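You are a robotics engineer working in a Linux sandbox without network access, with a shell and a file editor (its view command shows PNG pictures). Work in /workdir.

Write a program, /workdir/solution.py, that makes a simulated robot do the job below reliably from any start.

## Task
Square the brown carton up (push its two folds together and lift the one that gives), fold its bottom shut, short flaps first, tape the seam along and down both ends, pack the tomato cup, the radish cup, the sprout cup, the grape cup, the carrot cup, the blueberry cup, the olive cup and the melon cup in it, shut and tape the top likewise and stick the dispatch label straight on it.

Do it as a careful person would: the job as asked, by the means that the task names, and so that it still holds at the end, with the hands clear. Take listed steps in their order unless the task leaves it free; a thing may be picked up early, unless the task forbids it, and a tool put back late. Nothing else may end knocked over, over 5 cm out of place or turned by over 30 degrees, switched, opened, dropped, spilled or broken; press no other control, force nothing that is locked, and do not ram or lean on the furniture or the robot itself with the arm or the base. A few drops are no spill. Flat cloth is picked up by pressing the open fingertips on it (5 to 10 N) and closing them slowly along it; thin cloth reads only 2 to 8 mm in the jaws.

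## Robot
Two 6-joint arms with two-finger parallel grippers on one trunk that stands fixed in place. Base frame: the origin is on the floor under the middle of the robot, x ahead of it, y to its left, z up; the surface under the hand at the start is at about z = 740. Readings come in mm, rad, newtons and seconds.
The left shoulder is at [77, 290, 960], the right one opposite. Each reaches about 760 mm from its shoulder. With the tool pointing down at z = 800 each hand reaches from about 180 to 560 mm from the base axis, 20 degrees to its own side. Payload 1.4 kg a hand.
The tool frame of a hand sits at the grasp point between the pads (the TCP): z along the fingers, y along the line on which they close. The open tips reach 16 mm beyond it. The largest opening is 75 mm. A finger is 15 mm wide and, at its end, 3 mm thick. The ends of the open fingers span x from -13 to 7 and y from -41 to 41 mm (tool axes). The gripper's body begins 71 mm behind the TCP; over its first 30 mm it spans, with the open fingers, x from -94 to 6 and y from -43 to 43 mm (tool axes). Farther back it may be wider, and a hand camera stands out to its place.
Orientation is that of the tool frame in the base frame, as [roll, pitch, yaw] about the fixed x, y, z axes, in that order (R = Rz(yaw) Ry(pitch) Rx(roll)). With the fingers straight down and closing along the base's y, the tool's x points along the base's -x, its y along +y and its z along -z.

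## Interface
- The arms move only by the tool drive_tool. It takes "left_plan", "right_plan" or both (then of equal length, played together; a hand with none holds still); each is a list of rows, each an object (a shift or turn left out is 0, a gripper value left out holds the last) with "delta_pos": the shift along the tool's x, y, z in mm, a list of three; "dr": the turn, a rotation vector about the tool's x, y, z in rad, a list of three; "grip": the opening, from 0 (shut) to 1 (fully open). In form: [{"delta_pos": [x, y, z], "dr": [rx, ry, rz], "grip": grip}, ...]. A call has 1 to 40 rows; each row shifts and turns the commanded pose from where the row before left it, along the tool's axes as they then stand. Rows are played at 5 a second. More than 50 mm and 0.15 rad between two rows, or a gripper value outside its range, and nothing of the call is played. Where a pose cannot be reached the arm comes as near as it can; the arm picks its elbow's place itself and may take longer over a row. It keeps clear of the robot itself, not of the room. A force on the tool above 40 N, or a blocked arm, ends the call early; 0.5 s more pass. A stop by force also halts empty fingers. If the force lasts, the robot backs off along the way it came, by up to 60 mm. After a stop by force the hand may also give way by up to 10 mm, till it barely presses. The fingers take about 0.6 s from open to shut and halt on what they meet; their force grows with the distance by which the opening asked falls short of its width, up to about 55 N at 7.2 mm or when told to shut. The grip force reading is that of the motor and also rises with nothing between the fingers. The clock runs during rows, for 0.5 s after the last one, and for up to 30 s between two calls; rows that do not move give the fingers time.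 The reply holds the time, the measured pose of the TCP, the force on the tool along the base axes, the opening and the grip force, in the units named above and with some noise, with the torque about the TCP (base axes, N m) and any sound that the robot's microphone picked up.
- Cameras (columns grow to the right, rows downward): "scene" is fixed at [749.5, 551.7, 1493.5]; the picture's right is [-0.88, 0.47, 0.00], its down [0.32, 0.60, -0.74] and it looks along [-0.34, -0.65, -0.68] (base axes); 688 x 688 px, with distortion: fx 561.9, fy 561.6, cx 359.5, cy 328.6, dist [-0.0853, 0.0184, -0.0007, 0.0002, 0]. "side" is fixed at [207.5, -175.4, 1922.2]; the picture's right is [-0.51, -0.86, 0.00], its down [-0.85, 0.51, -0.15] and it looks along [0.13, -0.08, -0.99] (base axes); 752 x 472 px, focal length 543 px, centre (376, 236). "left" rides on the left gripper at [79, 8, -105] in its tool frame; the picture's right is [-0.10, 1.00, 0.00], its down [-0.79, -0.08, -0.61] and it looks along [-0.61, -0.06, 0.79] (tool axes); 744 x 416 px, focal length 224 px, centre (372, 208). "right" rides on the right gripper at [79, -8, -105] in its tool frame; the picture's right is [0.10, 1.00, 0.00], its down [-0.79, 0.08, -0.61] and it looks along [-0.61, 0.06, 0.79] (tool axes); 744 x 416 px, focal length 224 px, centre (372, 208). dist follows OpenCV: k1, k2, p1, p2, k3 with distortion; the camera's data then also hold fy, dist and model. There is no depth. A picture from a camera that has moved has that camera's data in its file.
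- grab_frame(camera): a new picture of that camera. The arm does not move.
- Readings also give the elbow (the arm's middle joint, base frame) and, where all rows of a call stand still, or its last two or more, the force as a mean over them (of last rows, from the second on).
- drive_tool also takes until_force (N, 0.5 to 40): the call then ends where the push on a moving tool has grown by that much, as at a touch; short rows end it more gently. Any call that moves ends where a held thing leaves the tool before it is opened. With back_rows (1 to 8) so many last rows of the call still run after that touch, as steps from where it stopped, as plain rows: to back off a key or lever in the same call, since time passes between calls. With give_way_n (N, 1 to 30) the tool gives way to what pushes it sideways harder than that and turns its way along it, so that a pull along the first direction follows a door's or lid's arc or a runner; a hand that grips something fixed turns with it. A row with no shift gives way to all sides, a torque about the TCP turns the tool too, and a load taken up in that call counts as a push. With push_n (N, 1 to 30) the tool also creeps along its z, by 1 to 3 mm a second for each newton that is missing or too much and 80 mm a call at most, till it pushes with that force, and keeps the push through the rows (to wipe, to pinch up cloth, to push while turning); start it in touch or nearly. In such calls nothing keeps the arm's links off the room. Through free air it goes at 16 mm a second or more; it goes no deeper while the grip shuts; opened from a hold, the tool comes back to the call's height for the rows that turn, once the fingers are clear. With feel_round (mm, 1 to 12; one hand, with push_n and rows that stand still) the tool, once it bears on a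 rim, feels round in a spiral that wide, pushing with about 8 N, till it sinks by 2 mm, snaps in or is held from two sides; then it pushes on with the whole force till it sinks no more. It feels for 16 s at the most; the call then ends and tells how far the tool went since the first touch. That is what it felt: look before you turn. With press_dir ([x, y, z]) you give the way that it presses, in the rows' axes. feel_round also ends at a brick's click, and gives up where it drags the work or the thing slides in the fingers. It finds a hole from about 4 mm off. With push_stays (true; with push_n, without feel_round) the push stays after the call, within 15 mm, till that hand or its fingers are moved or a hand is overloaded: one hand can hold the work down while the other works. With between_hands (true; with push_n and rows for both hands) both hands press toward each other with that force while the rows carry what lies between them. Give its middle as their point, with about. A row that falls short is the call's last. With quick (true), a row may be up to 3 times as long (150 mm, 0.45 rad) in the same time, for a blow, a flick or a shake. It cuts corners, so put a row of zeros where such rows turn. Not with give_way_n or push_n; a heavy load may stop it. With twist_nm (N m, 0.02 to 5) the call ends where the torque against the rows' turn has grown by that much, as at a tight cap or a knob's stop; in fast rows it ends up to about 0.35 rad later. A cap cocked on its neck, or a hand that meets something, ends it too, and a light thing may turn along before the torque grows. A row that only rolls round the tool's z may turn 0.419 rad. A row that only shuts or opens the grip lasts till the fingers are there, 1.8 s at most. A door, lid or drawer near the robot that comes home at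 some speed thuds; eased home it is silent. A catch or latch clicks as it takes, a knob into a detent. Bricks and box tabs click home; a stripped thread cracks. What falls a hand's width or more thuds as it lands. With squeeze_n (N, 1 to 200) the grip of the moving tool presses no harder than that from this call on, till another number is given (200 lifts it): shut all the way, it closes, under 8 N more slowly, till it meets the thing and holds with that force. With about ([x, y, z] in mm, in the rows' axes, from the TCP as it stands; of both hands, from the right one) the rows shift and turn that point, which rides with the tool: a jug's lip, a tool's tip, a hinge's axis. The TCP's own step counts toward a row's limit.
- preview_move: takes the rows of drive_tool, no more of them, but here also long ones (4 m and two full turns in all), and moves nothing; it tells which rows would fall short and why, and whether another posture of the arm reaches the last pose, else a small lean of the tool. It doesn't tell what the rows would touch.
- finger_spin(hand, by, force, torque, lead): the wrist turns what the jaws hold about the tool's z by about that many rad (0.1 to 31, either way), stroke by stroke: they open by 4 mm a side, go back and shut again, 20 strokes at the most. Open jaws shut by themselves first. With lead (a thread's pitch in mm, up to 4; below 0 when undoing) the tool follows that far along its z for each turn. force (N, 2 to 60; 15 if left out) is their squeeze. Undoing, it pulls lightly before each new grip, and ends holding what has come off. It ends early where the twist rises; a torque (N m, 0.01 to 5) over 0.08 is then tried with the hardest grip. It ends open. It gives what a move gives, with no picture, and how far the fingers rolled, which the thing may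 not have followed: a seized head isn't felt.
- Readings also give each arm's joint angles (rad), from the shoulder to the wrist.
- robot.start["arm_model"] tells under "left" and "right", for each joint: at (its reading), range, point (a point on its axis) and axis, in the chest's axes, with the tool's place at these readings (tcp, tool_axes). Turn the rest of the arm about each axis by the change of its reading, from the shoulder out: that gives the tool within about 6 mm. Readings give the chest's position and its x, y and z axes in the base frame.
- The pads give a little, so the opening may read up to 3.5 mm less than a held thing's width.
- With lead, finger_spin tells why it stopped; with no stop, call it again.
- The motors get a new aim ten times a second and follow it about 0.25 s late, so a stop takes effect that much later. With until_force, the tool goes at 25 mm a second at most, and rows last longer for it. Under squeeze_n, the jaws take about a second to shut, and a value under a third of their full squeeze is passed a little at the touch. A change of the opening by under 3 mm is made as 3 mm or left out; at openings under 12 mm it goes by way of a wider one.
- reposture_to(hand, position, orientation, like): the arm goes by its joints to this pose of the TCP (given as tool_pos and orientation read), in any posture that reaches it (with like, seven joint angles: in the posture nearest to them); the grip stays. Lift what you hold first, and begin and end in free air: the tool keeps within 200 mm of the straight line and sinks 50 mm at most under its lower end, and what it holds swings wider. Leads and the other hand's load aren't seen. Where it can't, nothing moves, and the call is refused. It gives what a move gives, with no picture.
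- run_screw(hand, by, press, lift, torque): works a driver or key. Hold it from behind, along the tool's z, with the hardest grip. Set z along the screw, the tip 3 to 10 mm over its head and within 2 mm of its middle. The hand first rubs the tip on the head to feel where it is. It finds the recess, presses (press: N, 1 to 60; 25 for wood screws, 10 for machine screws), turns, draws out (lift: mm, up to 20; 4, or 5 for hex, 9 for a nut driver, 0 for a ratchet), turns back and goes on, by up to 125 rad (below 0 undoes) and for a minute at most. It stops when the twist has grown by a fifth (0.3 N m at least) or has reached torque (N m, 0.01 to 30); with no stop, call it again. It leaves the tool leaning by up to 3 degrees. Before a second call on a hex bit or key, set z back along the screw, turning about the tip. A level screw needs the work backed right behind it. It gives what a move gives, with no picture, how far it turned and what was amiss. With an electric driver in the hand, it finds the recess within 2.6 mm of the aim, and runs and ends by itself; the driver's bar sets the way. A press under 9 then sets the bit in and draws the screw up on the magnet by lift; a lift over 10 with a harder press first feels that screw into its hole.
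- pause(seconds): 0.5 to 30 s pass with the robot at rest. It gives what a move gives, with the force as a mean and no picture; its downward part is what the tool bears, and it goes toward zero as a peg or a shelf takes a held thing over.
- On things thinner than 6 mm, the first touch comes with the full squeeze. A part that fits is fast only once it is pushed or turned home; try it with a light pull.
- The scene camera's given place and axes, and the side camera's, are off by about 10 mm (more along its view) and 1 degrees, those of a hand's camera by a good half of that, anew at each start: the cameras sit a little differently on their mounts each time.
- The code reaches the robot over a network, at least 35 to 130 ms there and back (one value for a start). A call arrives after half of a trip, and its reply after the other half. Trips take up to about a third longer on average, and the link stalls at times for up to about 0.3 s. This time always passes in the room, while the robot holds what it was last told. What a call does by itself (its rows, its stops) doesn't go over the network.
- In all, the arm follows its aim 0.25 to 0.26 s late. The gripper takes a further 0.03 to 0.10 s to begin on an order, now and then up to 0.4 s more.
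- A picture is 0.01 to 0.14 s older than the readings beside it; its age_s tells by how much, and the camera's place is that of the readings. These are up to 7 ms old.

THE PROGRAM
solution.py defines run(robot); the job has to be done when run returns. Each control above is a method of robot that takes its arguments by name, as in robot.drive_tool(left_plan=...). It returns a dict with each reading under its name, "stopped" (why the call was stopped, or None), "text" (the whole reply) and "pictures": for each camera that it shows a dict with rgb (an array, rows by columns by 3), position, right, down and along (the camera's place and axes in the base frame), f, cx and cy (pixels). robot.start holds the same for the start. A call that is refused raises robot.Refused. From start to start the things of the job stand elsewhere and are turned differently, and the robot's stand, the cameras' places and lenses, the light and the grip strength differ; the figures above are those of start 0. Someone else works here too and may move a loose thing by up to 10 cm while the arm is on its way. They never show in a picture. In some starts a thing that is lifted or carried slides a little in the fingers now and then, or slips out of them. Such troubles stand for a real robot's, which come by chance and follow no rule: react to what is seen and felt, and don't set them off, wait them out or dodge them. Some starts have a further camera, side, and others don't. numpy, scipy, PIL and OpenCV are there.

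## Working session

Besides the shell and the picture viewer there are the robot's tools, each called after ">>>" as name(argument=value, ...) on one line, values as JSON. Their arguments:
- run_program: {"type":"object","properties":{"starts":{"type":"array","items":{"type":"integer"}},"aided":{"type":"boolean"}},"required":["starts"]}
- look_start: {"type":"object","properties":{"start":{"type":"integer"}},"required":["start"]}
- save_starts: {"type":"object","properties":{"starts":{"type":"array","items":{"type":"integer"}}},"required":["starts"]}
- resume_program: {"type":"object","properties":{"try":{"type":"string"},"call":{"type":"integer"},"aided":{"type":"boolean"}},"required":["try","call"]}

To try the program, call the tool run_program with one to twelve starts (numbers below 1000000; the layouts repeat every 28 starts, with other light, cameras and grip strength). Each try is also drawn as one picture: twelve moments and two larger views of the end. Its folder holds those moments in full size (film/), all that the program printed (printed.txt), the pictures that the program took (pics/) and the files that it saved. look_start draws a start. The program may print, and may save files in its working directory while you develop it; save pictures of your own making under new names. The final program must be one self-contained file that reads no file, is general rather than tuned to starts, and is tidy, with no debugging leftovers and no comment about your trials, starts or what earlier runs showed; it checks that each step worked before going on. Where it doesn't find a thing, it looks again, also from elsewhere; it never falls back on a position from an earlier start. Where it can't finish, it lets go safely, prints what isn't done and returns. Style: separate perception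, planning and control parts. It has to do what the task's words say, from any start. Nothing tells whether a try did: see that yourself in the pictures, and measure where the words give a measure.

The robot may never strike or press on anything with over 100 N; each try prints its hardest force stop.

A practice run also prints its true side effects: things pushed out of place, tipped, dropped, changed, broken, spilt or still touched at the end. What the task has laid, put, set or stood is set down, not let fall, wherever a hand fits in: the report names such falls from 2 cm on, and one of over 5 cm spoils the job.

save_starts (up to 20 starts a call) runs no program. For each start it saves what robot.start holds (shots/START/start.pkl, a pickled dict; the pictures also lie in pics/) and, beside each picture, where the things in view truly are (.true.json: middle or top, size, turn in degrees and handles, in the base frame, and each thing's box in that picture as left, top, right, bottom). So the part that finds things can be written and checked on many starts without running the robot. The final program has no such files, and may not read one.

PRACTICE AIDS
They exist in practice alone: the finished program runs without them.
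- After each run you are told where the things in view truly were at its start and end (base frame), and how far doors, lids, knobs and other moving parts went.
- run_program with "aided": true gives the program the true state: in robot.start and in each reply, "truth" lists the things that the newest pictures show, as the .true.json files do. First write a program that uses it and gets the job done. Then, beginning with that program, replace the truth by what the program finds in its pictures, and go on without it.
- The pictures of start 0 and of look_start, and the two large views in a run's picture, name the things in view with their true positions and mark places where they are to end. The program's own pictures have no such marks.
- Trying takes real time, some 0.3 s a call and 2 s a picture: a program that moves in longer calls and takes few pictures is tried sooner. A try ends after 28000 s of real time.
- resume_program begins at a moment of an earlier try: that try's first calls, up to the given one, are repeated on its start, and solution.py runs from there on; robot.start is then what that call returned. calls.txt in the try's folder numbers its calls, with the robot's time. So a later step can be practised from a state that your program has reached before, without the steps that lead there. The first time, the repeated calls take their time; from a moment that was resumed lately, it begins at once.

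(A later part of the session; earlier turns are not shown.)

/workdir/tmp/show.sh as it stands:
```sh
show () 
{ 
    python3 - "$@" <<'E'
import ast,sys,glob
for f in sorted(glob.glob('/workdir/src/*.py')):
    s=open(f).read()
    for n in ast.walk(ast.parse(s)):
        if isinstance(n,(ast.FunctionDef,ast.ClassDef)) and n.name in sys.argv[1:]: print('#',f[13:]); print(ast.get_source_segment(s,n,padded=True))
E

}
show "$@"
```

>>> run_program(starts=[391,392,393,394,396,397,398,399,400,401,402,403])

```text
start 391: the program ran to its end; ended at 2231 s after 1076 calls; force stops 0; side effects: none; picture: runs/153_start391/film.png
truly, at the start (base frame, mm): brown carton middle [485.0, 65.0, 742.0], turned -90.0 degrees; tomato cup middle [512.0, 360.0, 770.0], turned 21.0 degrees; brown carton inside top [443.0, 65.0, 828.0], turned -90.0 degrees; radish cup middle [437.0, -541.0, 770.0], turned -98.0 degrees; sprout cup middle [500.0, 260.0, 770.0], turned -146.0 degrees; grape cup middle [400.0, 428.0, 770.0], turned 27.0 degrees; carrot cup middle [585.0, 452.0, 770.0], turned -112.0 degrees; blueberry cup middle [787.0, 260.0, 770.0], turned 28.0 degrees; olive cup middle [684.0, 235.0, 770.0], turned -126.0 degrees; melon cup middle [708.0, 75.0, 770.0], turned 73.0 degrees; dispatch label middle [560.0, -475.0, 815.0], turned -90.0 degrees; brown carton back bottom flap middle [394.0, -105.0, 752.0], turned to 0.0 degrees (shut 90.0, open 0.0); brown carton front bottom flap middle [394.0, 65.0, 742.0], turned to 0.0 degrees (shut 90.0, open 0.0); brown carton left bottom flap middle [398.0, 105.0, 749.0], turned to 0.0 degrees (shut 90.0, open 0.0); brown carton back wall middle [485.0, -105.0, 752.0], turned to 178.0 degrees (shut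 90.0, open 0.0); brown carton left wall middle [485.0, 105.0, 749.0], turned to 2.0 degrees (shut 90.0, open 0.0)
truly, at the end (base frame, mm): brown carton middle [520.0, -83.0, 790.0], turned -86.0 degrees; dispatch label middle [481.0, -86.0, 840.0], turned 4.0 degrees
truly, parts that move: brown carton back bottom flap turns from 90 (shut) to 0 (open) degrees: 0 at the start, -9 to 90.5 on the way, 90 at the end; brown carton front bottom flap turns from 90 (shut) to 0 (open) degrees: 0 at the start, -2.8 to 90.5 on the way, 90 at the end; brown carton left bottom flap turns from 90 (shut) to 0 (open) degrees: 0 at the start, 0 to 155.3 on the way, 89.7 at the end; brown carton back wall turns from 90 (shut) to 0 (open) degrees: 178 at the start, 45 to 178 on the way, 90.2 at the end; brown carton left wall turns from 90 (shut) to 0 (open) degrees: 2 at the start, 2 to 120.2 on the way, 89.8 at the end; brown carton left top flap turns from 90 (shut) to 0 (open) degrees: 0 at the start, 0 to 107.2 on the way, 89.7 at the end; brown carton front top flap turns from 90 (shut) to 0 (open) degrees: 0 at the start, -0.7 to 90.3 on the way, 90 at the end; brown carton right bottom flap turns from 90 (shut) to 0 (open) degrees: -0 at the start, -0 to 153.1 on the way, 89.8 at the end
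Trouble: the tape gun has slid in the fingers
Trouble: the olive has slipped out of the left hand
Trouble: there is no way to stand the olive cup up

start 392: the program ran to its end; ended at 2054 s after 990 calls; force stops 0; side effects: none; picture: runs/153_start392/film.png
truly, at the start (base frame, mm): brown carton middle [383.0, -72.0, 742.0], turned -83.0 degrees; tomato cup middle [296.0, 189.0, 770.0], turned -66.0 degrees; brown carton inside top [341.0, -77.0, 828.0], turned -83.0 degrees; radish cup middle [264.0, -634.0, 770.0], turned -117.0 degrees; sprout cup middle [413.0, 146.0, 770.0], turned 91.0 degrees; grape cup middle [600.0, 62.0, 770.0], turned -28.0 degrees; carrot cup middle [525.0, 180.0, 770.0], turned 127.0 degrees; blueberry cup middle [469.0, 275.0, 770.0], turned 0.0 degrees; olive cup middle [654.0, 269.0, 770.0], turned -64.0 degrees; melon cup middle [579.0, -77.0, 770.0], turned 51.0 degrees; dispatch label middle [389.0, -591.0, 815.0], turned -86.0 degrees; brown carton front bottom flap middle [292.0, -84.0, 742.0], turned to 0.0 degrees (shut 90.0, open 0.0); brown carton left bottom flap middle [291.0, -44.0, 749.0], turned to 0.0 degrees (shut 90.0, open 0.0); brown carton back bottom flap middle [314.0, -252.0, 752.0], turned to 0.0 degrees (shut 90.0, open 0.0); brown carton left wall middle [378.0, -32.0, 749.0], turned to 2.0 degrees (shut 90.0, open 0.0); brown carton back wall middle [405.0, -241.0, 752.0], turned to 178.0 degrees (shut 90.0, open 0.0)
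truly, at the end (base frame, mm): brown carton middle [517.0, -79.0, 790.0], turned -83.0 degrees; dispatch label middle [474.0, -81.0, 840.0], turned 7.0 degrees; label feeder middle [415.0, -589.0, 777.0], turned -86.0 degrees; red tape gun middle [405.0, -443.0, 769.0], turned 11.0 degrees
truly, parts that move: brown carton front bottom flap turns from 90 (shut) to 0 (open) degrees: 0 at the start, -0.1 to 90.6 on the way, 90 at the end; brown carton left bottom flap turns from 90 (shut) to 0 (open) degrees: 0 at the start, 0 to 156 on the way, 89.7 at the end; brown carton back bottom flap turns from 90 (shut) to 0 (open) degrees: 0 at the start, -8.5 to 90.4 on the way, 90 at the end; brown carton left wall turns from 90 (shut) to 0 (open) degrees: 2 at the start, 2 to 115.4 on the way, 90.8 at the end; brown carton back wall turns from 90 (shut) to 0 (open) degrees: 178 at the start, 45 to 178 on the way, 89.2 at the end; brown carton right bottom flap turns from 90 (shut) to 0 (open) degrees: -0 at the start, -0 to 157.9 on the way, 89.7 at the end; brown carton left top flap turns from 90 (shut) to 0 (open) degrees: 0 at the start, -2.2 to 107.3 on the way, 89.7 at the end; brown carton front top flap turns from 90 (shut) to 0 (open) degrees: 0 at the start, 0 to 90.3 on the way, 90 at the end
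Trouble: the carton's flap is not in the fingers

start 393: the program ran to its end; ended at 1910 s after 964 calls; force stops 0; side effects: none; picture: runs/153_start393/film.png
truly, at the start (base frame, mm): brown carton middle [335.0, -35.0, 742.0], turned -90.0 degrees; tomato cup middle [284.0, 150.0, 770.0], turned 17.0 degrees; brown carton inside top [293.0, -35.0, 828.0], turned -90.0 degrees; radish cup middle [228.0, -645.0, 770.0], turned -120.0 degrees; sprout cup middle [343.0, 353.0, 770.0], turned -64.0 degrees; grape cup middle [508.0, 279.0, 770.0], turned 29.0 degrees; carrot cup middle [512.0, -65.0, 770.0], turned -14.0 degrees; blueberry cup middle [619.0, 201.0, 770.0], turned -165.0 degrees; olive cup middle [591.0, 297.0, 770.0], turned 170.0 degrees; melon cup middle [578.0, 90.0, 770.0], turned -9.0 degrees; dispatch label middle [410.0, -575.0, 815.0], turned -90.0 degrees; brown carton back wall middle [335.0, -205.0, 752.0], turned to 178.0 degrees (shut 90.0, open 0.0); brown carton back bottom flap middle [244.0, -205.0, 752.0], turned to 0.0 degrees (shut 90.0, open 0.0); brown carton right wall middle [335.0, -245.0, 745.0], turned to 2.0 degrees (shut 90.0, open 0.0); brown carton right bottom flap middle [248.0, -245.0, 745.0], turned to -0.0 degrees (shut 90.0, open 0.0); brown carton back top flap middle [426.0, -205.0, 752.0], turned to 0.0 degrees (shut 90.0, open 0.0)
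truly, at the end (base frame, mm): brown carton middle [512.0, -78.0, 790.0], turned -83.0 degrees; dispatch label middle [469.0, -80.0, 840.0], turned 7.0 degrees; red tape gun middle [352.0, -440.0, 769.0], turned 10.0 degrees; label feeder middle [436.0, -575.0, 777.0], turned -90.0 degrees
truly, parts that move: brown carton back wall turns from 90 (shut) to 0 (open) degrees: 178 at the start, 45 to 178 on the way, 89.6 at the end; brown carton back bottom flap turns from 90 (shut) to 0 (open) degrees: 0 at the start, -9.9 to 90.4 on the way, 90 at the end; brown carton right wall turns from 90 (shut) to 0 (open) degrees: 2 at the start, 2 to 135 on the way, 90.4 at the end; brown carton right bottom flap turns from 90 (shut) to 0 (open) degrees: -0 at the start, -0 to 155.3 on the way, 89.7 at the end; brown carton back top flap turns from 90 (shut) to 0 (open) degrees: 0 at the start, -5.4 to 90.3 on the way, 90.1 at the end; brown carton left wall turns from 90 (shut) to 0 (open) degrees: 2 at the start, 2 to 120.3 on the way, 90.4 at the end; brown carton left bottom flap turns from 90 (shut) to 0 (open) degrees: 0 at the start, 0 to 158.6 on the way, 89.7 at the end; brown carton left top flap turns from 90 (shut) to 0 (open) degrees: 0 at the start, -0.6 to 107.3 on the way, 89.8 at the end

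start 394: the program ran to its end; ended at 1899 s after 960 calls; force stops 0; side effects: none; picture: runs/153_start394/film.png
truly, at the start (base frame, mm): brown carton middle [335.0, -28.0, 742.0], turned -81.0 degrees; tomato cup middle [340.0, 334.0, 770.0], turned -17.0 degrees; brown carton inside top [293.0, -35.0, 828.0], turned -81.0 degrees; radish cup middle [353.0, -586.0, 770.0], turned -72.0 degrees; sprout cup middle [217.0, 186.0, 770.0], turned 101.0 degrees; grape cup middle [202.0, 384.0, 770.0], turned 81.0 degrees; carrot cup middle [437.0, 227.0, 770.0], turned 170.0 degrees; blueberry cup middle [577.0, 217.0, 770.0], turned -52.0 degrees; olive cup middle [496.0, 330.0, 770.0], turned -179.0 degrees; melon cup middle [512.0, 57.0, 770.0], turned -152.0 degrees; dispatch label middle [473.0, -536.0, 815.0], turned -94.0 degrees; brown carton front bottom flap middle [245.0, -42.0, 742.0], turned to 0.0 degrees (shut 90.0, open 0.0); brown carton left bottom flap middle [242.0, -2.0, 749.0], turned to 0.0 degrees (shut 90.0, open 0.0); brown carton back bottom flap middle [271.0, -210.0, 752.0], turned to 0.0 degrees (shut 90.0, open 0.0); brown carton left wall middle [329.0, 12.0, 749.0], turned to 2.0 degrees (shut 90.0, open 0.0); brown carton back wall middle [361.0, -196.0, 752.0], turned to 178.0 degrees (shut 90.0, open 0.0)
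truly, at the end (base frame, mm): brown carton middle [516.0, -80.0, 790.0], turned -84.0 degrees; dispatch label middle [474.0, -80.0, 840.0], turned 6.0 degrees; red tape gun middle [355.0, -393.0, 769.0], turned 11.0 degrees; label feeder middle [500.0, -537.0, 777.0], turned -94.0 degrees
truly, parts that move: brown carton front bottom flap turns from 90 (shut) to 0 (open) degrees: 0 at the start, -5.4 to 90.6 on the way, 90 at the end; brown carton left bottom flap turns from 90 (shut) to 0 (open) degrees: 0 at the start, 0 to 150.8 on the way, 89.7 at the end; brown carton back bottom flap turns from 90 (shut) to 0 (open) degrees: 0 at the start, -7.5 to 90.4 on the way, 90 at the end; brown carton left wall turns from 90 (shut) to 0 (open) degrees: 2 at the start, 2 to 123 on the way, 90.1 at the end; brown carton back wall turns from 90 (shut) to 0 (open) degrees: 178 at the start, 45 to 178 on the way, 89.9 at the end; brown carton right bottom flap turns from 90 (shut) to 0 (open) degrees: -0 at the start, -0 to 157 on the way, 89.7 at the end; brown carton left top flap turns from 90 (shut) to 0 (open) degrees: 0 at the start, -0.8 to 107.3 on the way, 89.8 at the end; brown carton front top flap turns from 90 (shut) to 0 (open) degrees: 0 at the start, 0 to 90.3 on the way, 90 at the end

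start 396: the program ran to its end; ended at 2054 s after 1003 calls; force stops 0; side effects: none; picture: runs/153_start396/film.png
truly, at the start (base frame, mm): brown carton middle [372.0, 69.0, 742.0], turned -72.0 degrees; tomato cup middle [337.0, 268.0, 770.0], turned -91.0 degrees; brown carton inside top [332.0, 56.0, 828.0], turned -72.0 degrees; radish cup middle [393.0, -614.0, 770.0], turned 80.0 degrees; sprout cup middle [598.0, 48.0, 770.0], turned 148.0 degrees; grape cup middle [428.0, 281.0, 770.0], turned -70.0 degrees; carrot cup middle [594.0, 182.0, 770.0], turned 6.0 degrees; blueberry cup middle [533.0, 268.0, 770.0], turned -3.0 degrees; olive cup middle [631.0, -93.0, 770.0], turned 164.0 degrees; melon cup middle [515.0, 412.0, 770.0], turned 177.0 degrees; dispatch label middle [522.0, -605.0, 815.0], turned -103.0 degrees; brown carton back bottom flap middle [339.0, -121.0, 752.0], turned to 0.0 degrees (shut 90.0, open 0.0); brown carton right bottom flap middle [355.0, -158.0, 745.0], turned to -0.0 degrees (shut 90.0, open 0.0); brown carton back wall middle [426.0, -93.0, 752.0], turned to 178.0 degrees (shut 90.0, open 0.0); brown carton right wall middle [438.0, -131.0, 745.0], turned to 2.0 degrees (shut 90.0, open 0.0); brown carton front bottom flap middle [286.0, 40.0, 742.0], turned to 0.0 degrees (shut 90.0, open 0.0)
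truly, at the end (base frame, mm): brown carton middle [514.0, -76.0, 790.0], turned -83.0 degrees; dispatch label middle [471.0, -79.0, 840.0], turned 7.0 degrees; red tape gun middle [447.0, -442.0, 769.0], turned 10.0 degrees
truly, parts that move: brown carton back bottom flap turns from 90 (shut) to 0 (open) degrees: 0 at the start, -8.5 to 90.4 on the way, 90 at the end; brown carton right bottom flap turns from 90 (shut) to 0 (open) degrees: -0 at the start, -0 to 153.7 on the way, 89.7 at the end; brown carton back wall turns from 90 (shut) to 0 (open) degrees: 178 at the start, 45 to 178 on the way, 89.6 at the end; brown carton right wall turns from 90 (shut) to 0 (open) degrees: 2 at the start, 2 to 135 on the way, 90.4 at the end; brown carton front bottom flap turns from 90 (shut) to 0 (open) degrees: 0 at the start, -2.5 to 90.5 on the way, 90 at the end; brown carton left wall turns from 90 (shut) to 0 (open) degrees: 2 at the start, 2 to 119.4 on the way, 90.4 at the end; brown carton left top flap turns from 90 (shut) to 0 (open) degrees: 0 at the start, -0.1 to 107.3 on the way, 89.8 at the end; brown carton left bottom flap turns from 90 (shut) to 0 (open) degrees: 0 at the start, 0 to 156 on the way, 89.7 at the end
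Trouble: the tape gun has slipped out of the right hand
Trouble: the melon has slipped out of the left hand

start 397: the program ran to its end; ended at 1954 s after 948 calls; force stops 0; side effects: none; picture: runs/153_start397/film.png
truly, at the start (base frame, mm): brown carton middle [366.0, 56.0, 742.0], turned -105.0 degrees; tomato cup middle [211.0, 199.0, 770.0], turned -89.0 degrees; brown carton inside top [326.0, 67.0, 828.0], turned -105.0 degrees; radish cup middle [240.0, -665.0, 770.0], turned -138.0 degrees; sprout cup middle [317.0, 260.0, 770.0], turned 127.0 degrees; grape cup middle [232.0, 356.0, 770.0], turned 128.0 degrees; carrot cup middle [565.0, -40.0, 770.0], turned -180.0 degrees; blueberry cup middle [604.0, 282.0, 770.0], turned 138.0 degrees; olive cup middle [500.0, 235.0, 770.0], turned 29.0 degrees; melon cup middle [632.0, 164.0, 770.0], turned 107.0 degrees; dispatch label middle [388.0, -623.0, 815.0], turned -72.0 degrees; brown carton back wall middle [322.0, -108.0, 752.0], turned to 178.0 degrees (shut 90.0, open 0.0); brown carton back bottom flap middle [234.0, -84.0, 752.0], turned to 0.0 degrees (shut 90.0, open 0.0); brown carton back top flap middle [410.0, -131.0, 752.0], turned to 0.0 degrees (shut 90.0, open 0.0); brown carton left bottom flap middle [292.0, 118.0, 749.0], turned to 0.0 degrees (shut 90.0, open 0.0); brown carton left wall middle [377.0, 95.0, 749.0], turned to 2.0 degrees (shut 90.0, open 0.0)
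truly, at the end (base frame, mm): brown carton middle [523.0, -79.0, 790.0], turned -85.0 degrees; dispatch label middle [483.0, -81.0, 840.0], turned 5.0 degrees; red tape gun middle [349.0, -442.0, 769.0], turned 11.0 degrees; label feeder middle [413.0, -615.0, 777.0], turned -72.0 degrees
truly, parts that move: brown carton back wall turns from 90 (shut) to 0 (open) degrees: 178 at the start, 45 to 178 on the way, 90.8 at the end; brown carton back bottom flap turns from 90 (shut) to 0 (open) degrees: 0 at the start, -9.3 to 90.4 on the way, 90 at the end; brown carton back top flap turns from 90 (shut) to 0 (open) degrees: 0 at the start, -3.7 to 90.3 on the way, 90.1 at the end; brown carton left bottom flap turns from 90 (shut) to 0 (open) degrees: 0 at the start, 0 to 152.9 on the way, 89.7 at the end; brown carton left wall turns from 90 (shut) to 0 (open) degrees: 2 at the start, 2 to 119.1 on the way, 89.2 at the end; brown carton front bottom flap turns from 90 (shut) to 0 (open) degrees: 0 at the start, -1.9 to 90.5 on the way, 90.1 at the end; brown carton front top flap turns from 90 (shut) to 0 (open) degrees: 0 at the start, -1 to 90.3 on the way, 90.1 at the end; brown carton left top flap turns from 90 (shut) to 0 (open) degrees: 0 at the start, -0.3 to 107.3 on the way, 89.8 at the end

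start 398: the program ran to its end; ended at 2027 s after 989 calls; force stops 0; side effects: none; picture: runs/153_start398/film.png
truly, at the start (base frame, mm): brown carton middle [361.0, -87.0, 742.0], turned -87.0 degrees; tomato cup middle [366.0, 153.0, 770.0], turned 28.0 degrees; brown carton inside top [319.0, -89.0, 828.0], turned -87.0 degrees; radish cup middle [344.0, -699.0, 770.0], turned -45.0 degrees; sprout cup middle [366.0, 324.0, 770.0], turned 116.0 degrees; grape cup middle [507.0, 253.0, 770.0], turned -99.0 degrees; carrot cup middle [658.0, 9.0, 770.0], turned 137.0 degrees; blueberry cup middle [715.0, 200.0, 770.0], turned 132.0 degrees; olive cup middle [701.0, 111.0, 770.0], turned 71.0 degrees; melon cup middle [567.0, 117.0, 770.0], turned -6.0 degrees; dispatch label middle [518.0, -643.0, 815.0], turned -85.0 degrees; brown carton front bottom flap middle [270.0, -92.0, 742.0], turned to 0.0 degrees (shut 90.0, open 0.0); brown carton left bottom flap middle [271.0, -52.0, 749.0], turned to 0.0 degrees (shut 90.0, open 0.0); brown carton left wall middle [359.0, -47.0, 749.0], turned to 2.0 degrees (shut 90.0, open 0.0); brown carton back bottom flap middle [279.0, -262.0, 752.0], turned to 0.0 degrees (shut 90.0, open 0.0); brown carton back wall middle [370.0, -257.0, 752.0], turned to 178.0 degrees (shut 90.0, open 0.0)
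truly, at the end (base frame, mm): brown carton middle [520.0, -83.0, 790.0], turned -86.0 degrees; dispatch label middle [480.0, -84.0, 840.0], turned 4.0 degrees; red tape gun middle [451.0, -490.0, 769.0], turned 11.0 degrees
truly, parts that move: brown carton front bottom flap turns from 90 (shut) to 0 (open) degrees: 0 at the start, -4.1 to 90.5 on the way, 90 at the end; brown carton left bottom flap turns from 90 (shut) to 0 (open) degrees: 0 at the start, 0 to 154.4 on the way, 89.7 at the end; brown carton left wall turns from 90 (shut) to 0 (open) degrees: 2 at the start, 2 to 118.1 on the way, 89.6 at the end; brown carton back bottom flap turns from 90 (shut) to 0 (open) degrees: 0 at the start, -9 to 90.4 on the way, 90 at the end; brown carton back wall turns from 90 (shut) to 0 (open) degrees: 178 at the start, 45 to 178 on the way, 90.4 at the end; brown carton left top flap turns from 90 (shut) to 0 (open) degrees: 0 at the start, -1.2 to 106.1 on the way, 89.8 at the end; brown carton front top flap turns from 90 (shut) to 0 (open) degrees: 0 at the start, 0 to 90.3 on the way, 90 at the end; brown carton back top flap turns from 90 (shut) to 0 (open) degrees: 0 at the start, -2.9 to 90.3 on the way, 90 at the end

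start 399: the program ran to its end; ended at 1941 s after 987 calls; force stops 0; side effects: none; picture: runs/153_start399/film.png
truly, at the start (base frame, mm): brown carton middle [433.0, 85.0, 742.0], turned -88.0 degrees; tomato cup middle [454.0, 291.0, 770.0], turned -24.0 degrees; brown carton inside top [391.0, 83.0, 828.0], turned -88.0 degrees; radish cup middle [301.0, -511.0, 770.0], turned 147.0 degrees; sprout cup middle [309.0, 308.0, 770.0], turned 41.0 degrees; grape cup middle [739.0, 357.0, 770.0], turned -164.0 degrees; carrot cup middle [420.0, 378.0, 770.0], turned 70.0 degrees; blueberry cup middle [635.0, 217.0, 770.0], turned -166.0 degrees; olive cup middle [610.0, 304.0, 770.0], turned 56.0 degrees; melon cup middle [724.0, 227.0, 770.0], turned -132.0 degrees; dispatch label middle [490.0, -489.0, 815.0], turned -86.0 degrees; brown carton back bottom flap middle [348.0, -88.0, 752.0], turned to 0.0 degrees (shut 90.0, open 0.0); brown carton left bottom flap middle [344.0, 122.0, 749.0], turned to 0.0 degrees (shut 90.0, open 0.0); brown carton left wall middle [431.0, 125.0, 749.0], turned to 2.0 degrees (shut 90.0, open 0.0); brown carton front bottom flap middle [342.0, 81.0, 742.0], turned to 0.0 degrees (shut 90.0, open 0.0); brown carton back wall middle [440.0, -85.0, 752.0], turned to 178.0 degrees (shut 90.0, open 0.0)
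truly, at the end (base frame, mm): brown carton middle [521.0, -76.0, 790.0], turned -84.0 degrees; dispatch label middle [481.0, -74.0, 840.0], turned 5.0 degrees
truly, parts that move: brown carton back bottom flap turns from 90 (shut) to 0 (open) degrees: 0 at the start, -9.2 to 90.4 on the way, 90 at the end; brown carton left bottom flap turns from 90 (shut) to 0 (open) degrees: 0 at the start, 0 to 154.6 on the way, 89.7 at the end; brown carton left wall turns from 90 (shut) to 0 (open) degrees: 2 at the start, 2 to 119.6 on the way, 90.2 at the end; brown carton front bottom flap turns from 90 (shut) to 0 (open) degrees: 0 at the start, -1.8 to 90.5 on the way, 90 at the end; brown carton back wall turns from 90 (shut) to 0 (open) degrees: 178 at the start, 45 to 178 on the way, 89.8 at the end; brown carton left top flap turns from 90 (shut) to 0 (open) degrees: 0 at the start, -0.3 to 107.3 on the way, 89.8 at the end; brown carton front top flap turns from 90 (shut) to 0 (open) degrees: 0 at the start, 0 to 90.3 on the way, 90 at the end; brown carton back top flap turns from 90 (shut) to 0 (open) degrees: 0 at the start, -4.2 to 90.3 on the way, 90 at the end

start 400: the program ran to its end; ended at 1913 s after 959 calls; force stops 0; side effects: none; picture: runs/153_start400/film.png
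truly, at the start (base frame, mm): brown carton middle [409.0, 49.0, 742.0], turned -76.0 degrees; tomato cup middle [371.0, 306.0, 770.0], turned -105.0 degrees; brown carton inside top [368.0, 39.0, 828.0], turned -76.0 degrees; radish cup middle [346.0, -505.0, 770.0], turned 162.0 degrees; sprout cup middle [265.0, 454.0, 770.0], turned 172.0 degrees; grape cup middle [276.0, 249.0, 770.0], turned 7.0 degrees; carrot cup middle [493.0, 305.0, 770.0], turned 127.0 degrees; blueberry cup middle [439.0, 463.0, 770.0], turned 61.0 degrees; olive cup middle [611.0, -8.0, 770.0], turned -152.0 degrees; melon cup middle [704.0, 359.0, 770.0], turned -4.0 degrees; dispatch label middle [513.0, -480.0, 815.0], turned -88.0 degrees; red tape gun middle [404.0, -341.0, 769.0], turned 10.0 degrees; brown carton left bottom flap middle [314.0, 66.0, 749.0], turned to 0.0 degrees (shut 90.0, open 0.0); brown carton left wall middle [399.0, 88.0, 749.0], turned to 2.0 degrees (shut 90.0, open 0.0); brown carton left top flap middle [483.0, 110.0, 749.0], turned to 0.0 degrees (shut 90.0, open 0.0); brown carton front bottom flap middle [320.0, 27.0, 742.0], turned to 0.0 degrees (shut 90.0, open 0.0)
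truly, at the end (base frame, mm): brown carton middle [522.0, -95.0, 790.0], turned -89.0 degrees; dispatch label middle [477.0, -91.0, 840.0], turned 2.0 degrees; key fob middle [255.0, -895.0, 748.0], turned -78.0 degrees; red tape gun middle [401.0, -341.0, 769.0], turned 11.0 degrees
truly, parts that move: brown carton left bottom flap turns from 90 (shut) to 0 (open) degrees: 0 at the start, 0 to 153.8 on the way, 89.7 at the end; brown carton left wall turns from 90 (shut) to 0 (open) degrees: 2 at the start, 2 to 118 on the way, 90.6 at the end; brown carton left top flap turns from 90 (shut) to 0 (open) degrees: 0 at the start, 0 to 105.9 on the way, 89.7 at the end; brown carton front bottom flap turns from 90 (shut) to 0 (open) degrees: 0 at the start, -1.4 to 90.6 on the way, 90 at the end; brown carton back bottom flap turns from 90 (shut) to 0 (open) degrees: 0 at the start, -8.8 to 90.4 on the way, 90 at the end; brown carton back wall turns from 90 (shut) to 0 (open) degrees: 178 at the start, 45 to 178 on the way, 89.4 at the end; brown carton front top flap turns from 90 (shut) to 0 (open) degrees: 0 at the start, 0 to 90.3 on the way, 90 at the end; brown carton right bottom flap turns from 90 (shut) to 0 (open) degrees: -0 at the start, -0 to 157.1 on the way, 89.7 at the end

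start 401: the program ran to its end; ended at 1972 s after 994 calls; force stops 0; side effects: none; picture: runs/153_start401/film.png
truly, at the start (base frame, mm): tomato cup middle [483.0, 370.0, 770.0], turned 51.0 degrees; brown carton inside top [419.0, 79.0, 828.0], turned -113.0 degrees; radish cup middle [331.0, -514.0, 770.0], turned -168.0 degrees; sprout cup middle [376.0, 298.0, 770.0], turned -93.0 degrees; grape cup middle [384.0, 392.0, 770.0], turned 114.0 degrees; carrot cup middle [576.0, 261.0, 770.0], turned 0.0 degrees; blueberry cup middle [666.0, 237.0, 770.0], turned -51.0 degrees; olive cup middle [629.0, 66.0, 770.0], turned -99.0 degrees; melon cup middle [755.0, 394.0, 770.0], turned -133.0 degrees; dispatch label middle [603.0, -493.0, 815.0], turned -119.0 degrees; brown carton back bottom flap middle [308.0, -58.0, 752.0], turned to 0.0 degrees (shut 90.0, open 0.0); brown carton left bottom flap middle [393.0, 134.0, 749.0], turned to 0.0 degrees (shut 90.0, open 0.0); brown carton back wall middle [392.0, -94.0, 752.0], turned to 178.0 degrees (shut 90.0, open 0.0); brown carton front bottom flap middle [374.0, 98.0, 742.0], turned to 0.0 degrees (shut 90.0, open 0.0); brown carton left wall middle [474.0, 100.0, 749.0], turned to 2.0 degrees (shut 90.0, open 0.0); brown carton back top flap middle [476.0, -129.0, 752.0], turned to 0.0 degrees (shut 90.0, open 0.0)
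truly, at the end (base frame, mm): brown carton middle [533.0, -95.0, 790.0], turned -87.0 degrees; dispatch label middle [496.0, -92.0, 840.0], turned 1.0 degrees; key fob middle [305.0, -895.0, 748.0], turned -78.0 degrees
truly, parts that move: brown carton back bottom flap turns from 90 (shut) to 0 (open) degrees: 0 at the start, -8 to 90.4 on the way, 90 at the end; brown carton left bottom flap turns from 90 (shut) to 0 (open) degrees: 0 at the start, 0 to 154.3 on the way, 89.7 at the end; brown carton back wall turns from 90 (shut) to 0 (open) degrees: 178 at the start, 45 to 178 on the way, 89.1 at the end; brown carton front bottom flap turns from 90 (shut) to 0 (open) degrees: 0 at the start, -8.1 to 90.5 on the way, 90 at the end; brown carton left wall turns from 90 (shut) to 0 (open) degrees: 2 at the start, 2 to 121.8 on the way, 90.9 at the end; brown carton back top flap turns from 90 (shut) to 0 (open) degrees: 0 at the start, -4.2 to 90.3 on the way, 90 at the end; brown carton left top flap turns from 90 (shut) to 0 (open) degrees: 0 at the start, -0.6 to 107.3 on the way, 89.7 at the end; brown carton front top flap turns from 90 (shut) to 0 (open) degrees: 0 at the start, 0 to 90.3 on the way, 90 at the end
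Trouble: the sprout has slipped out of the left hand

start 402: the program ran to its end; ended at 954 s after 457 calls; force stops 0; side effects: none; picture: runs/153_start402/film.png
truly, at the start (base frame, mm): brown carton middle [485.0, 65.0, 742.0], turned -90.0 degrees; tomato cup middle [374.0, 297.0, 770.0], turned 28.0 degrees; brown carton inside top [443.0, 65.0, 828.0], turned -90.0 degrees; radish cup middle [534.0, -580.0, 770.0], turned 1.0 degrees; sprout cup middle [373.0, 399.0, 770.0], turned 3.0 degrees; grape cup middle [672.0, 159.0, 770.0], turned 95.0 degrees; carrot cup middle [452.0, 387.0, 770.0], turned 155.0 degrees; blueberry cup middle [649.0, 358.0, 770.0], turned -7.0 degrees; olive cup middle [700.0, 28.0, 770.0], turned -163.0 degrees; melon cup middle [806.0, 327.0, 770.0], turned -148.0 degrees; dispatch label middle [560.0, -475.0, 815.0], turned -90.0 degrees; brown carton back bottom flap middle [394.0, -105.0, 752.0], turned to 0.0 degrees (shut 90.0, open 0.0); brown carton back wall middle [485.0, -105.0, 752.0], turned to 178.0 degrees (shut 90.0, open 0.0); brown carton front bottom flap middle [394.0, 65.0, 742.0], turned to 0.0 degrees (shut 90.0, open 0.0); brown carton left bottom flap middle [398.0, 105.0, 749.0], turned to 0.0 degrees (shut 90.0, open 0.0); brown carton back top flap middle [576.0, -105.0, 752.0], turned to 0.0 degrees (shut 90.0, open 0.0)
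truly, at the end (base frame, mm): brown carton middle [307.0, 42.0, 790.0], turned 84.0 degrees; tomato cup middle [461.0, 111.0, 777.0], turned -51.0 degrees; brown carton inside top [394.0, 33.0, 748.0], turned 84.0 degrees; radish cup middle [515.0, -551.0, 764.0], turned 33.0 degrees; sprout cup middle [373.0, 399.0, 770.0], turned 3.0 degrees; grape cup middle [672.0, 159.0, 770.0], turned 95.0 degrees; carrot cup middle [452.0, 387.0, 770.0], turned 155.0 degrees; blueberry cup middle [649.0, 358.0, 770.0], turned -7.0 degrees; olive cup middle [700.0, 28.0, 770.0], turned -163.0 degrees; melon cup middle [806.0, 327.0, 770.0], turned -148.0 degrees; dispatch label middle [560.0, -475.0, 815.0], turned -90.0 degrees; red tape gun middle [393.0, -446.0, 769.0], turned 52.0 degrees
truly, parts that move: brown carton back bottom flap turns from 90 (shut) to 0 (open) degrees: 0 at the start, -8 to 90.5 on the way, 90.2 at the end; brown carton back wall turns from 90 (shut) to 0 (open) degrees: 178 at the start, 45 to 178 on the way, 88.1 at the end; brown carton front bottom flap turns from 90 (shut) to 0 (open) degrees: 0 at the start, -5.2 to 90.5 on the way, 90.2 at the end; brown carton left bottom flap turns from 90 (shut) to 0 (open) degrees: 0 at the start, 0 to 159.1 on the way, 93.1 at the end; brown carton back top flap turns from 90 (shut) to 0 (open) degrees: 0 at the start, -4.8 to 8.8 on the way, 0.8 at the end; brown carton left wall turns from 90 (shut) to 0 (open) degrees: 2 at the start, 2 to 119.6 on the way, 91.9 at the end; brown carton left top flap turns from 90 (shut) to 0 (open) degrees: 0 at the start, 0 to 2.8 on the way, 0.9 at the end; brown carton front top flap turns from 90 (shut) to 0 (open) degrees: 0 at the start, 0 to 1.3 on the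 way, 1.2 at the end
Trouble: the radish has slipped out of the right hand
Trouble: there is no way to stand the radish cup up
Trouble: there is no way to stand the radish cup up
Trouble: there is no way to stand the radish cup up
Stopped: the radish cup is not packed. Not done: pack the cups, shut and tape its top, put the tape gun back, stick the label on.

start 403: the program ran to its end; ended at 1912 s after 950 calls; force stops 1, the hardest at 40 N; side effects: none; picture: runs/153_start403/film.png
truly, at the start (base frame, mm): brown carton middle [435.0, 65.0, 742.0], turned -90.0 degrees; tomato cup middle [408.0, 251.0, 770.0], turned 72.0 degrees; brown carton inside top [393.0, 65.0, 828.0], turned -90.0 degrees; radish cup middle [323.0, -532.0, 770.0], turned 174.0 degrees; sprout cup middle [404.0, 373.0, 770.0], turned 97.0 degrees; grape cup middle [504.0, 273.0, 770.0], turned 157.0 degrees; carrot cup middle [660.0, 352.0, 770.0], turned 110.0 degrees; blueberry cup middle [569.0, 384.0, 770.0], turned 164.0 degrees; olive cup middle [620.0, 210.0, 770.0], turned -94.0 degrees; melon cup middle [778.0, 278.0, 770.0], turned -145.0 degrees; dispatch label middle [510.0, -475.0, 815.0], turned -90.0 degrees; brown carton back bottom flap middle [344.0, -105.0, 752.0], turned to 0.0 degrees (shut 90.0, open 0.0); brown carton front bottom flap middle [344.0, 65.0, 742.0], turned to 0.0 degrees (shut 90.0, open 0.0); brown carton back wall middle [435.0, -105.0, 752.0], turned to 178.0 degrees (shut 90.0, open 0.0); brown carton left bottom flap middle [348.0, 105.0, 749.0], turned to 0.0 degrees (shut 90.0, open 0.0); brown carton left wall middle [435.0, 105.0, 749.0], turned to 2.0 degrees (shut 90.0, open 0.0)
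truly, at the end (base frame, mm): brown carton middle [522.0, -76.0, 790.0], turned -82.0 degrees; dispatch label middle [479.0, -80.0, 840.0], turned 8.0 degrees; key fob middle [305.0, -895.0, 748.0], turned -78.0 degrees
truly, parts that move: brown carton back bottom flap turns from 90 (shut) to 0 (open) degrees: 0 at the start, -8.4 to 90.4 on the way, 90 at the end; brown carton front bottom flap turns from 90 (shut) to 0 (open) degrees: 0 at the start, -5.4 to 90.5 on the way, 90 at the end; brown carton back wall turns from 90 (shut) to 0 (open) degrees: 178 at the start, 45 to 178 on the way, 89.4 at the end; brown carton left bottom flap turns from 90 (shut) to 0 (open) degrees: 0 at the start, 0 to 152.6 on the way, 89.7 at the end; brown carton left wall turns from 90 (shut) to 0 (open) degrees: 2 at the start, 2 to 119.4 on the way, 90.6 at the end; brown carton left top flap turns from 90 (shut) to 0 (open) degrees: 0 at the start, -0.7 to 107.3 on the way, 89.8 at the end; brown carton front top flap turns from 90 (shut) to 0 (open) degrees: 0 at the start, 0 to 90.3 on the way, 90.1 at the end; brown carton right bottom flap turns from 90 (shut) to 0 (open) degrees: -0 at the start, -0 to 154.5 on the way, 89.7 at the end
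```

```bash
cd /workdir && cmp solution.py tmp/final_v5.py && echo same && cat tmp/end2.py && python3 tmp/end2.py 153 391 392 393 394 396 397 && cp tmp/m.png tmp/m1.png && python3 tmp/end2.py 153 398 399 400 401 402 403 && cp tmp/m.png tmp/m2.png
```

```text
same
import sys, glob, json, numpy as np, cv2
from PIL import Image, ImageDraw
def proj(j,P):
    P=np.atleast_2d(P)-j['position']; c=np.stack([P@j['right'],P@j['down'],P@j['along']],1)
    return c[:,:2]/c[:,2:]*j['f']+[j['cx'],j['cy']], c[:,2]
run=sys.argv[1]; tiles=[]; S=240
C=np.array([435,-85,800.])
for s in sys.argv[2:]:
    d=f'runs/{run}_start{s}/'
    f=sorted(glob.glob(d+'pics/*scene.json'))[0]; j=json.load(open(f)); w,h=Image.open(f[:-4]+'png').size
    im=Image.open(sorted(glob.glob(d+'film/*.png'))[-1]).convert('RGB'); k=min(640/w,400/h)
    (p,),(z,)=proj(j,C); r=150*j['f']/z*k; p=p*k+[(640-w*k)/2,(400-h*k)/2]
    t=im.crop((p[0]-r,p[1]-r,p[0]+r,p[1]+r)).resize((S,S),Image.LANCZOS); ImageDraw.Draw(t).text((4,4),s,fill='yellow'); tiles.append(t)
    f=sorted(glob.glob(d+'pics/*left.json'),key=lambda f:int(f.split('/')[-1].split('_')[0]))[-1]; j=json.load(open(f))
    P,_=proj(j,C+np.array([[x,y,z] for x in(-95,95) for y in(-135,135) for z in(-50,40)])); lo,hi=P.min(0),P.max(0); p=(lo+hi)/2; r=(hi-lo).max()/2
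    tiles.append(Image.open(f[:-4]+'png').convert('RGB').crop((p[0]-r,p[1]-r,p[0]+r,p[1]+r)).resize((S,S),Image.LANCZOS))
n=6; sheet=Image.new('RGB',(S*n,S*((len(tiles)+n-1)//n)))
for i,t in enumerate(tiles): sheet.paste(t,((i%n)*S,(i//n)*S))
sheet.save('tmp/m.png')
```

View /workdir/tmp/m1.png

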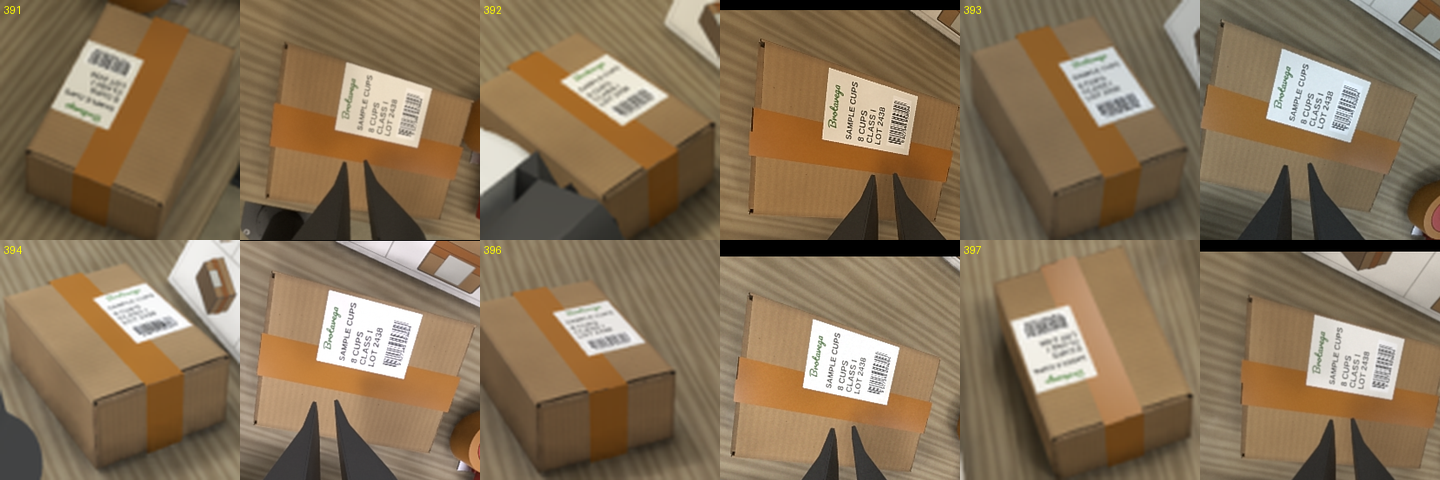

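View /workdir/tmp/m2.png

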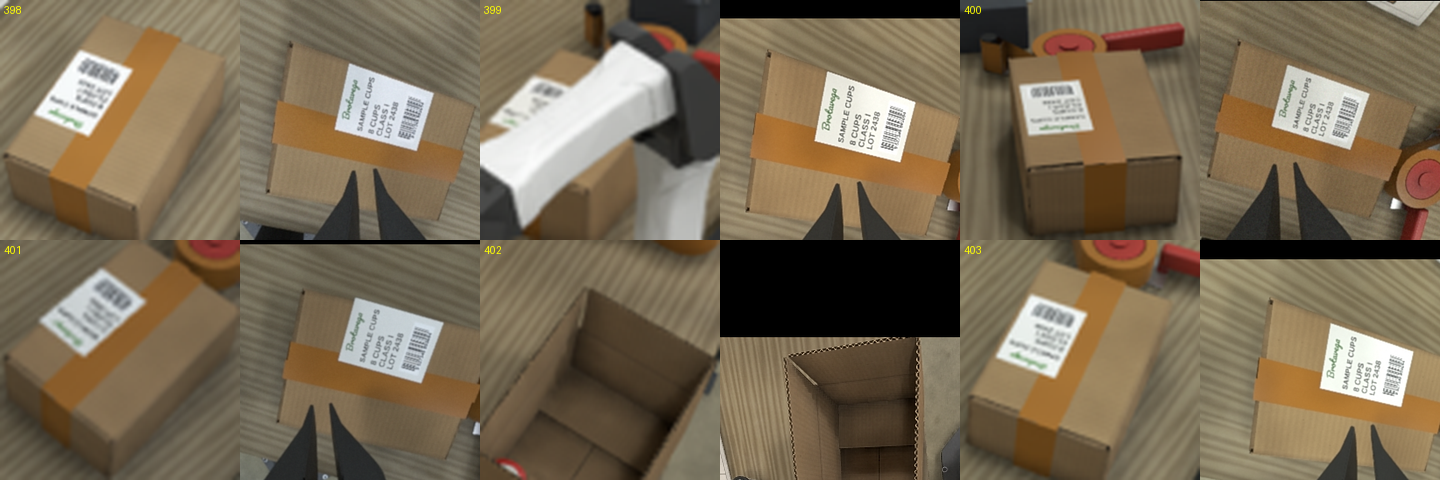

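```bash
cd /workdir && ls runs/153_start402/pics | grep png | sort -n | tail -14 | tr '\n' ' '; python3 - <<'EOF'
import glob
from PIL import Image
fs = sorted(glob.glob('/workdir/runs/153_start402/pics/*right.png'), key=lambda f:int(f.split('/')[-1].split('_')[0]))[-2:]
m = Image.new('RGB', (1116, 312))
for k, f in enumerate(fs):
    m.paste(Image.open(f).convert('RGB').resize((558, 312)), (k * 558, 0))
m.save('/workdir/tmp/m.png')
EOF
bash tmp/show.sh side_grip righting_grips best_move plan_lying_move free_spots handy_spot strain; grep -n "def fallen_cup" -A32 src/70_eyes.py
```

```text
464_right.png 468_right.png 475_right.png 477_right.png 479_right.png 481_right.png 483_right.png 485_right.png 487_right.png 489_right.png 491_right.png 493_right.png 495_right.png 498_right.png # 50_paths.py
def strain(kin, T, room, tool_balls, skip=None, want=25.0):
    """How awkward a tool pose is: 0 with room to spare, 1 at a joint's end or in touch, more beyond.
    The balls that `skip` picks may touch. Also gives the arm's balls."""
    q = kin.inverse(T)
    if q is None:
        return 6 + norm(T[:3, 3] - kin.base) / 200, None
    balls = arm_balls(kin, q, tool_balls)
    tested = balls if skip is None else np.delete(balls, skip, 0)
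    return max(0.0, 1 - kin.margin(q) / 0.35, 1 - room.clearance(tested) / want), balls
# 52_grips.py
def side_grip(C, lean):
    """The pads on the lid of a lying cup, such that the hand has this lean once the cup stands."""
    return C @ cup_grip(np.zeros(3), 0 if lean > 0 else 180, lean)
# 52_grips.py
def best_move(kin, hand, room, takes, spots):
    """Given ways (strain, heading) to take a cup, by lean: the best (strain, lean, heading, spot, heading there) by
    which to stand it on one of the spots."""
    plans = []
    for lean, (value, head) in takes.items():
        for rank, spot in enumerate(spots if value < 1 else []):
            there, last = grip_options(kin, hand, room, spot, lean)
            plans.append((max(value, there) + abs(lean) / 250 + rank / 40, lean, head, spot, last))
            if there < 0.3:
                break
    return min(plans, key=lambda plan: plan[0], default=(9.0,))
# 52_grips.py
def righting_grips(kin, hand, room, C):
    return {lean: (grip_strain(kin, hand, room, side_grip(C, lean)), None) for lean in (-45, -38, 42, 50, 58, 66)}
# 52_grips.py
def plan_lying_move(kin, hand, room, C, spots):
    """The best (strain, lean, new frame) by which to lay a cup that cannot be stood up where it lies so that it can."""
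    takes = {lean: grip_strain(kin, hand, room, side_grip(C, lean)) for size in range(40, 141, 10) for lean in (size, -size)}
    goals = [(min(value for value, _ in righting_grips(kin, hand, room, G).values()) + rank / 40, G)
             for rank, spot in enumerate(spots[:8]) for way in range(0, 360, 30) for G in [lying_cup(spot, way)]]
    plans = [(max(value, takes[lean], grip_strain(kin, hand, room, side_grip(G, lean))) + abs(abs(lean) - 90) / 200, lean, G)
             for value, G in sorted(goals, key=lambda goal: goal[0])[:25] for lean in takes if takes[lean] < 1]
    return min(plans, key=lambda plan: plan[0], default=(9.0,))
# 52_grips.py
def handy_spot(kin):
    return flat(kin.base) + X * 340 + Z * TABLE
# 52_grips.py
def free_spots(world, kin, room, near, keep_out):
    """Places in an arm's reach with room for a cup and a hand round it, those closest to `near` first."""
    grid = plane_grid((150, -750), (800, 650), 25.0, TABLE).reshape(-1, 3)
    balls = np.column_stack([grid + Z * 30, np.full(len(grid), CUP_RADIUS)])
    gaps = room.without("table").gaps(balls).min(0)
    if len(keep_out):
        apart = np.linalg.norm(balls[:, None, :3] - keep_out[None, :, :3], axis=2) - keep_out[:, 3] - CUP_RADIUS
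        gaps = np.minimum(gaps, apart.min(1) + 10)
    reach = np.linalg.norm((grid - kin.base)[:, :2], axis=1)
    costs = np.linalg.norm(grid - near, axis=1) - 2 * np.minimum(gaps, 70) + 1.5 * np.maximum(reach - 420, 0)
    spots = []
    for k in np.argsort(costs):
        if gaps[k] > 32 and reach[k] < 700 and world.overhang(grid[k]) < -60 and all(norm(grid[k] - p) > 45 for p in spots):
            if not len(keep_out) or cup_clearance(grid[k], keep_out) > 17:
                spots.append(grid[k])
    return spots[:30]
207:    def fallen_cup(self, hand, name):
208-        """The frame of a cup that lies near its last place. Once found, it is looked at from close by."""
209-        def seen(way, distance, reach):
210-            place = self.world.cups[name]
211-            view = self.view_from(hand, [place + heading(side) * max(60, reach / 2) for side in range(0, 360, 90)], way, distance)
212-            C = find_lying_cup(view, name, place, reach)
213-            if C is not None:
214-                self.world.left(name, C)
215-            return C is not None
216-
217-        for way, distance, reach in (((-0.25, 0.1, 1), 340, 160), ((-0.1, 0.3, 1), 400, 260), ((-0.3, -0.2, 1), 440, 360)):
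218-            if seen(way, distance, reach) and seen(way, 270, 40):
219-                return self.world.fallen[name]
220-        raise Trouble("the %s cup is not to be seen" % name)
221-
222-    def neighbours(self, hand, name):
223-        """The cups round one that has fallen, nearest first. It may have hit them, so each is looked at."""
224-        world = self.world
225-
226-        def apart(other):
227-            return norm(world.cups[other] - world.cups[name])
228-
229-        near = [other for other in world.cups if other != name and other not in world.packed and apart(other) < 190]
230-        for other in near:
231-            if self.cup(hand, other) is None:
232-                self.fallen_cup(hand, other)
233-        return sorted(near, key=apart)
234-
235-    def inside(self, aside):
236-        """The left hand looks into the carton from above."""
237-        T = self.world.carton.T
238-        rim = apply(T, [[x, y, 60] for x in (-110, 110) for y in (-70, 70)])
239-        view = self.hand_view("left", rim, apply(T, [aside, 0, FLOOR + 400]))
```

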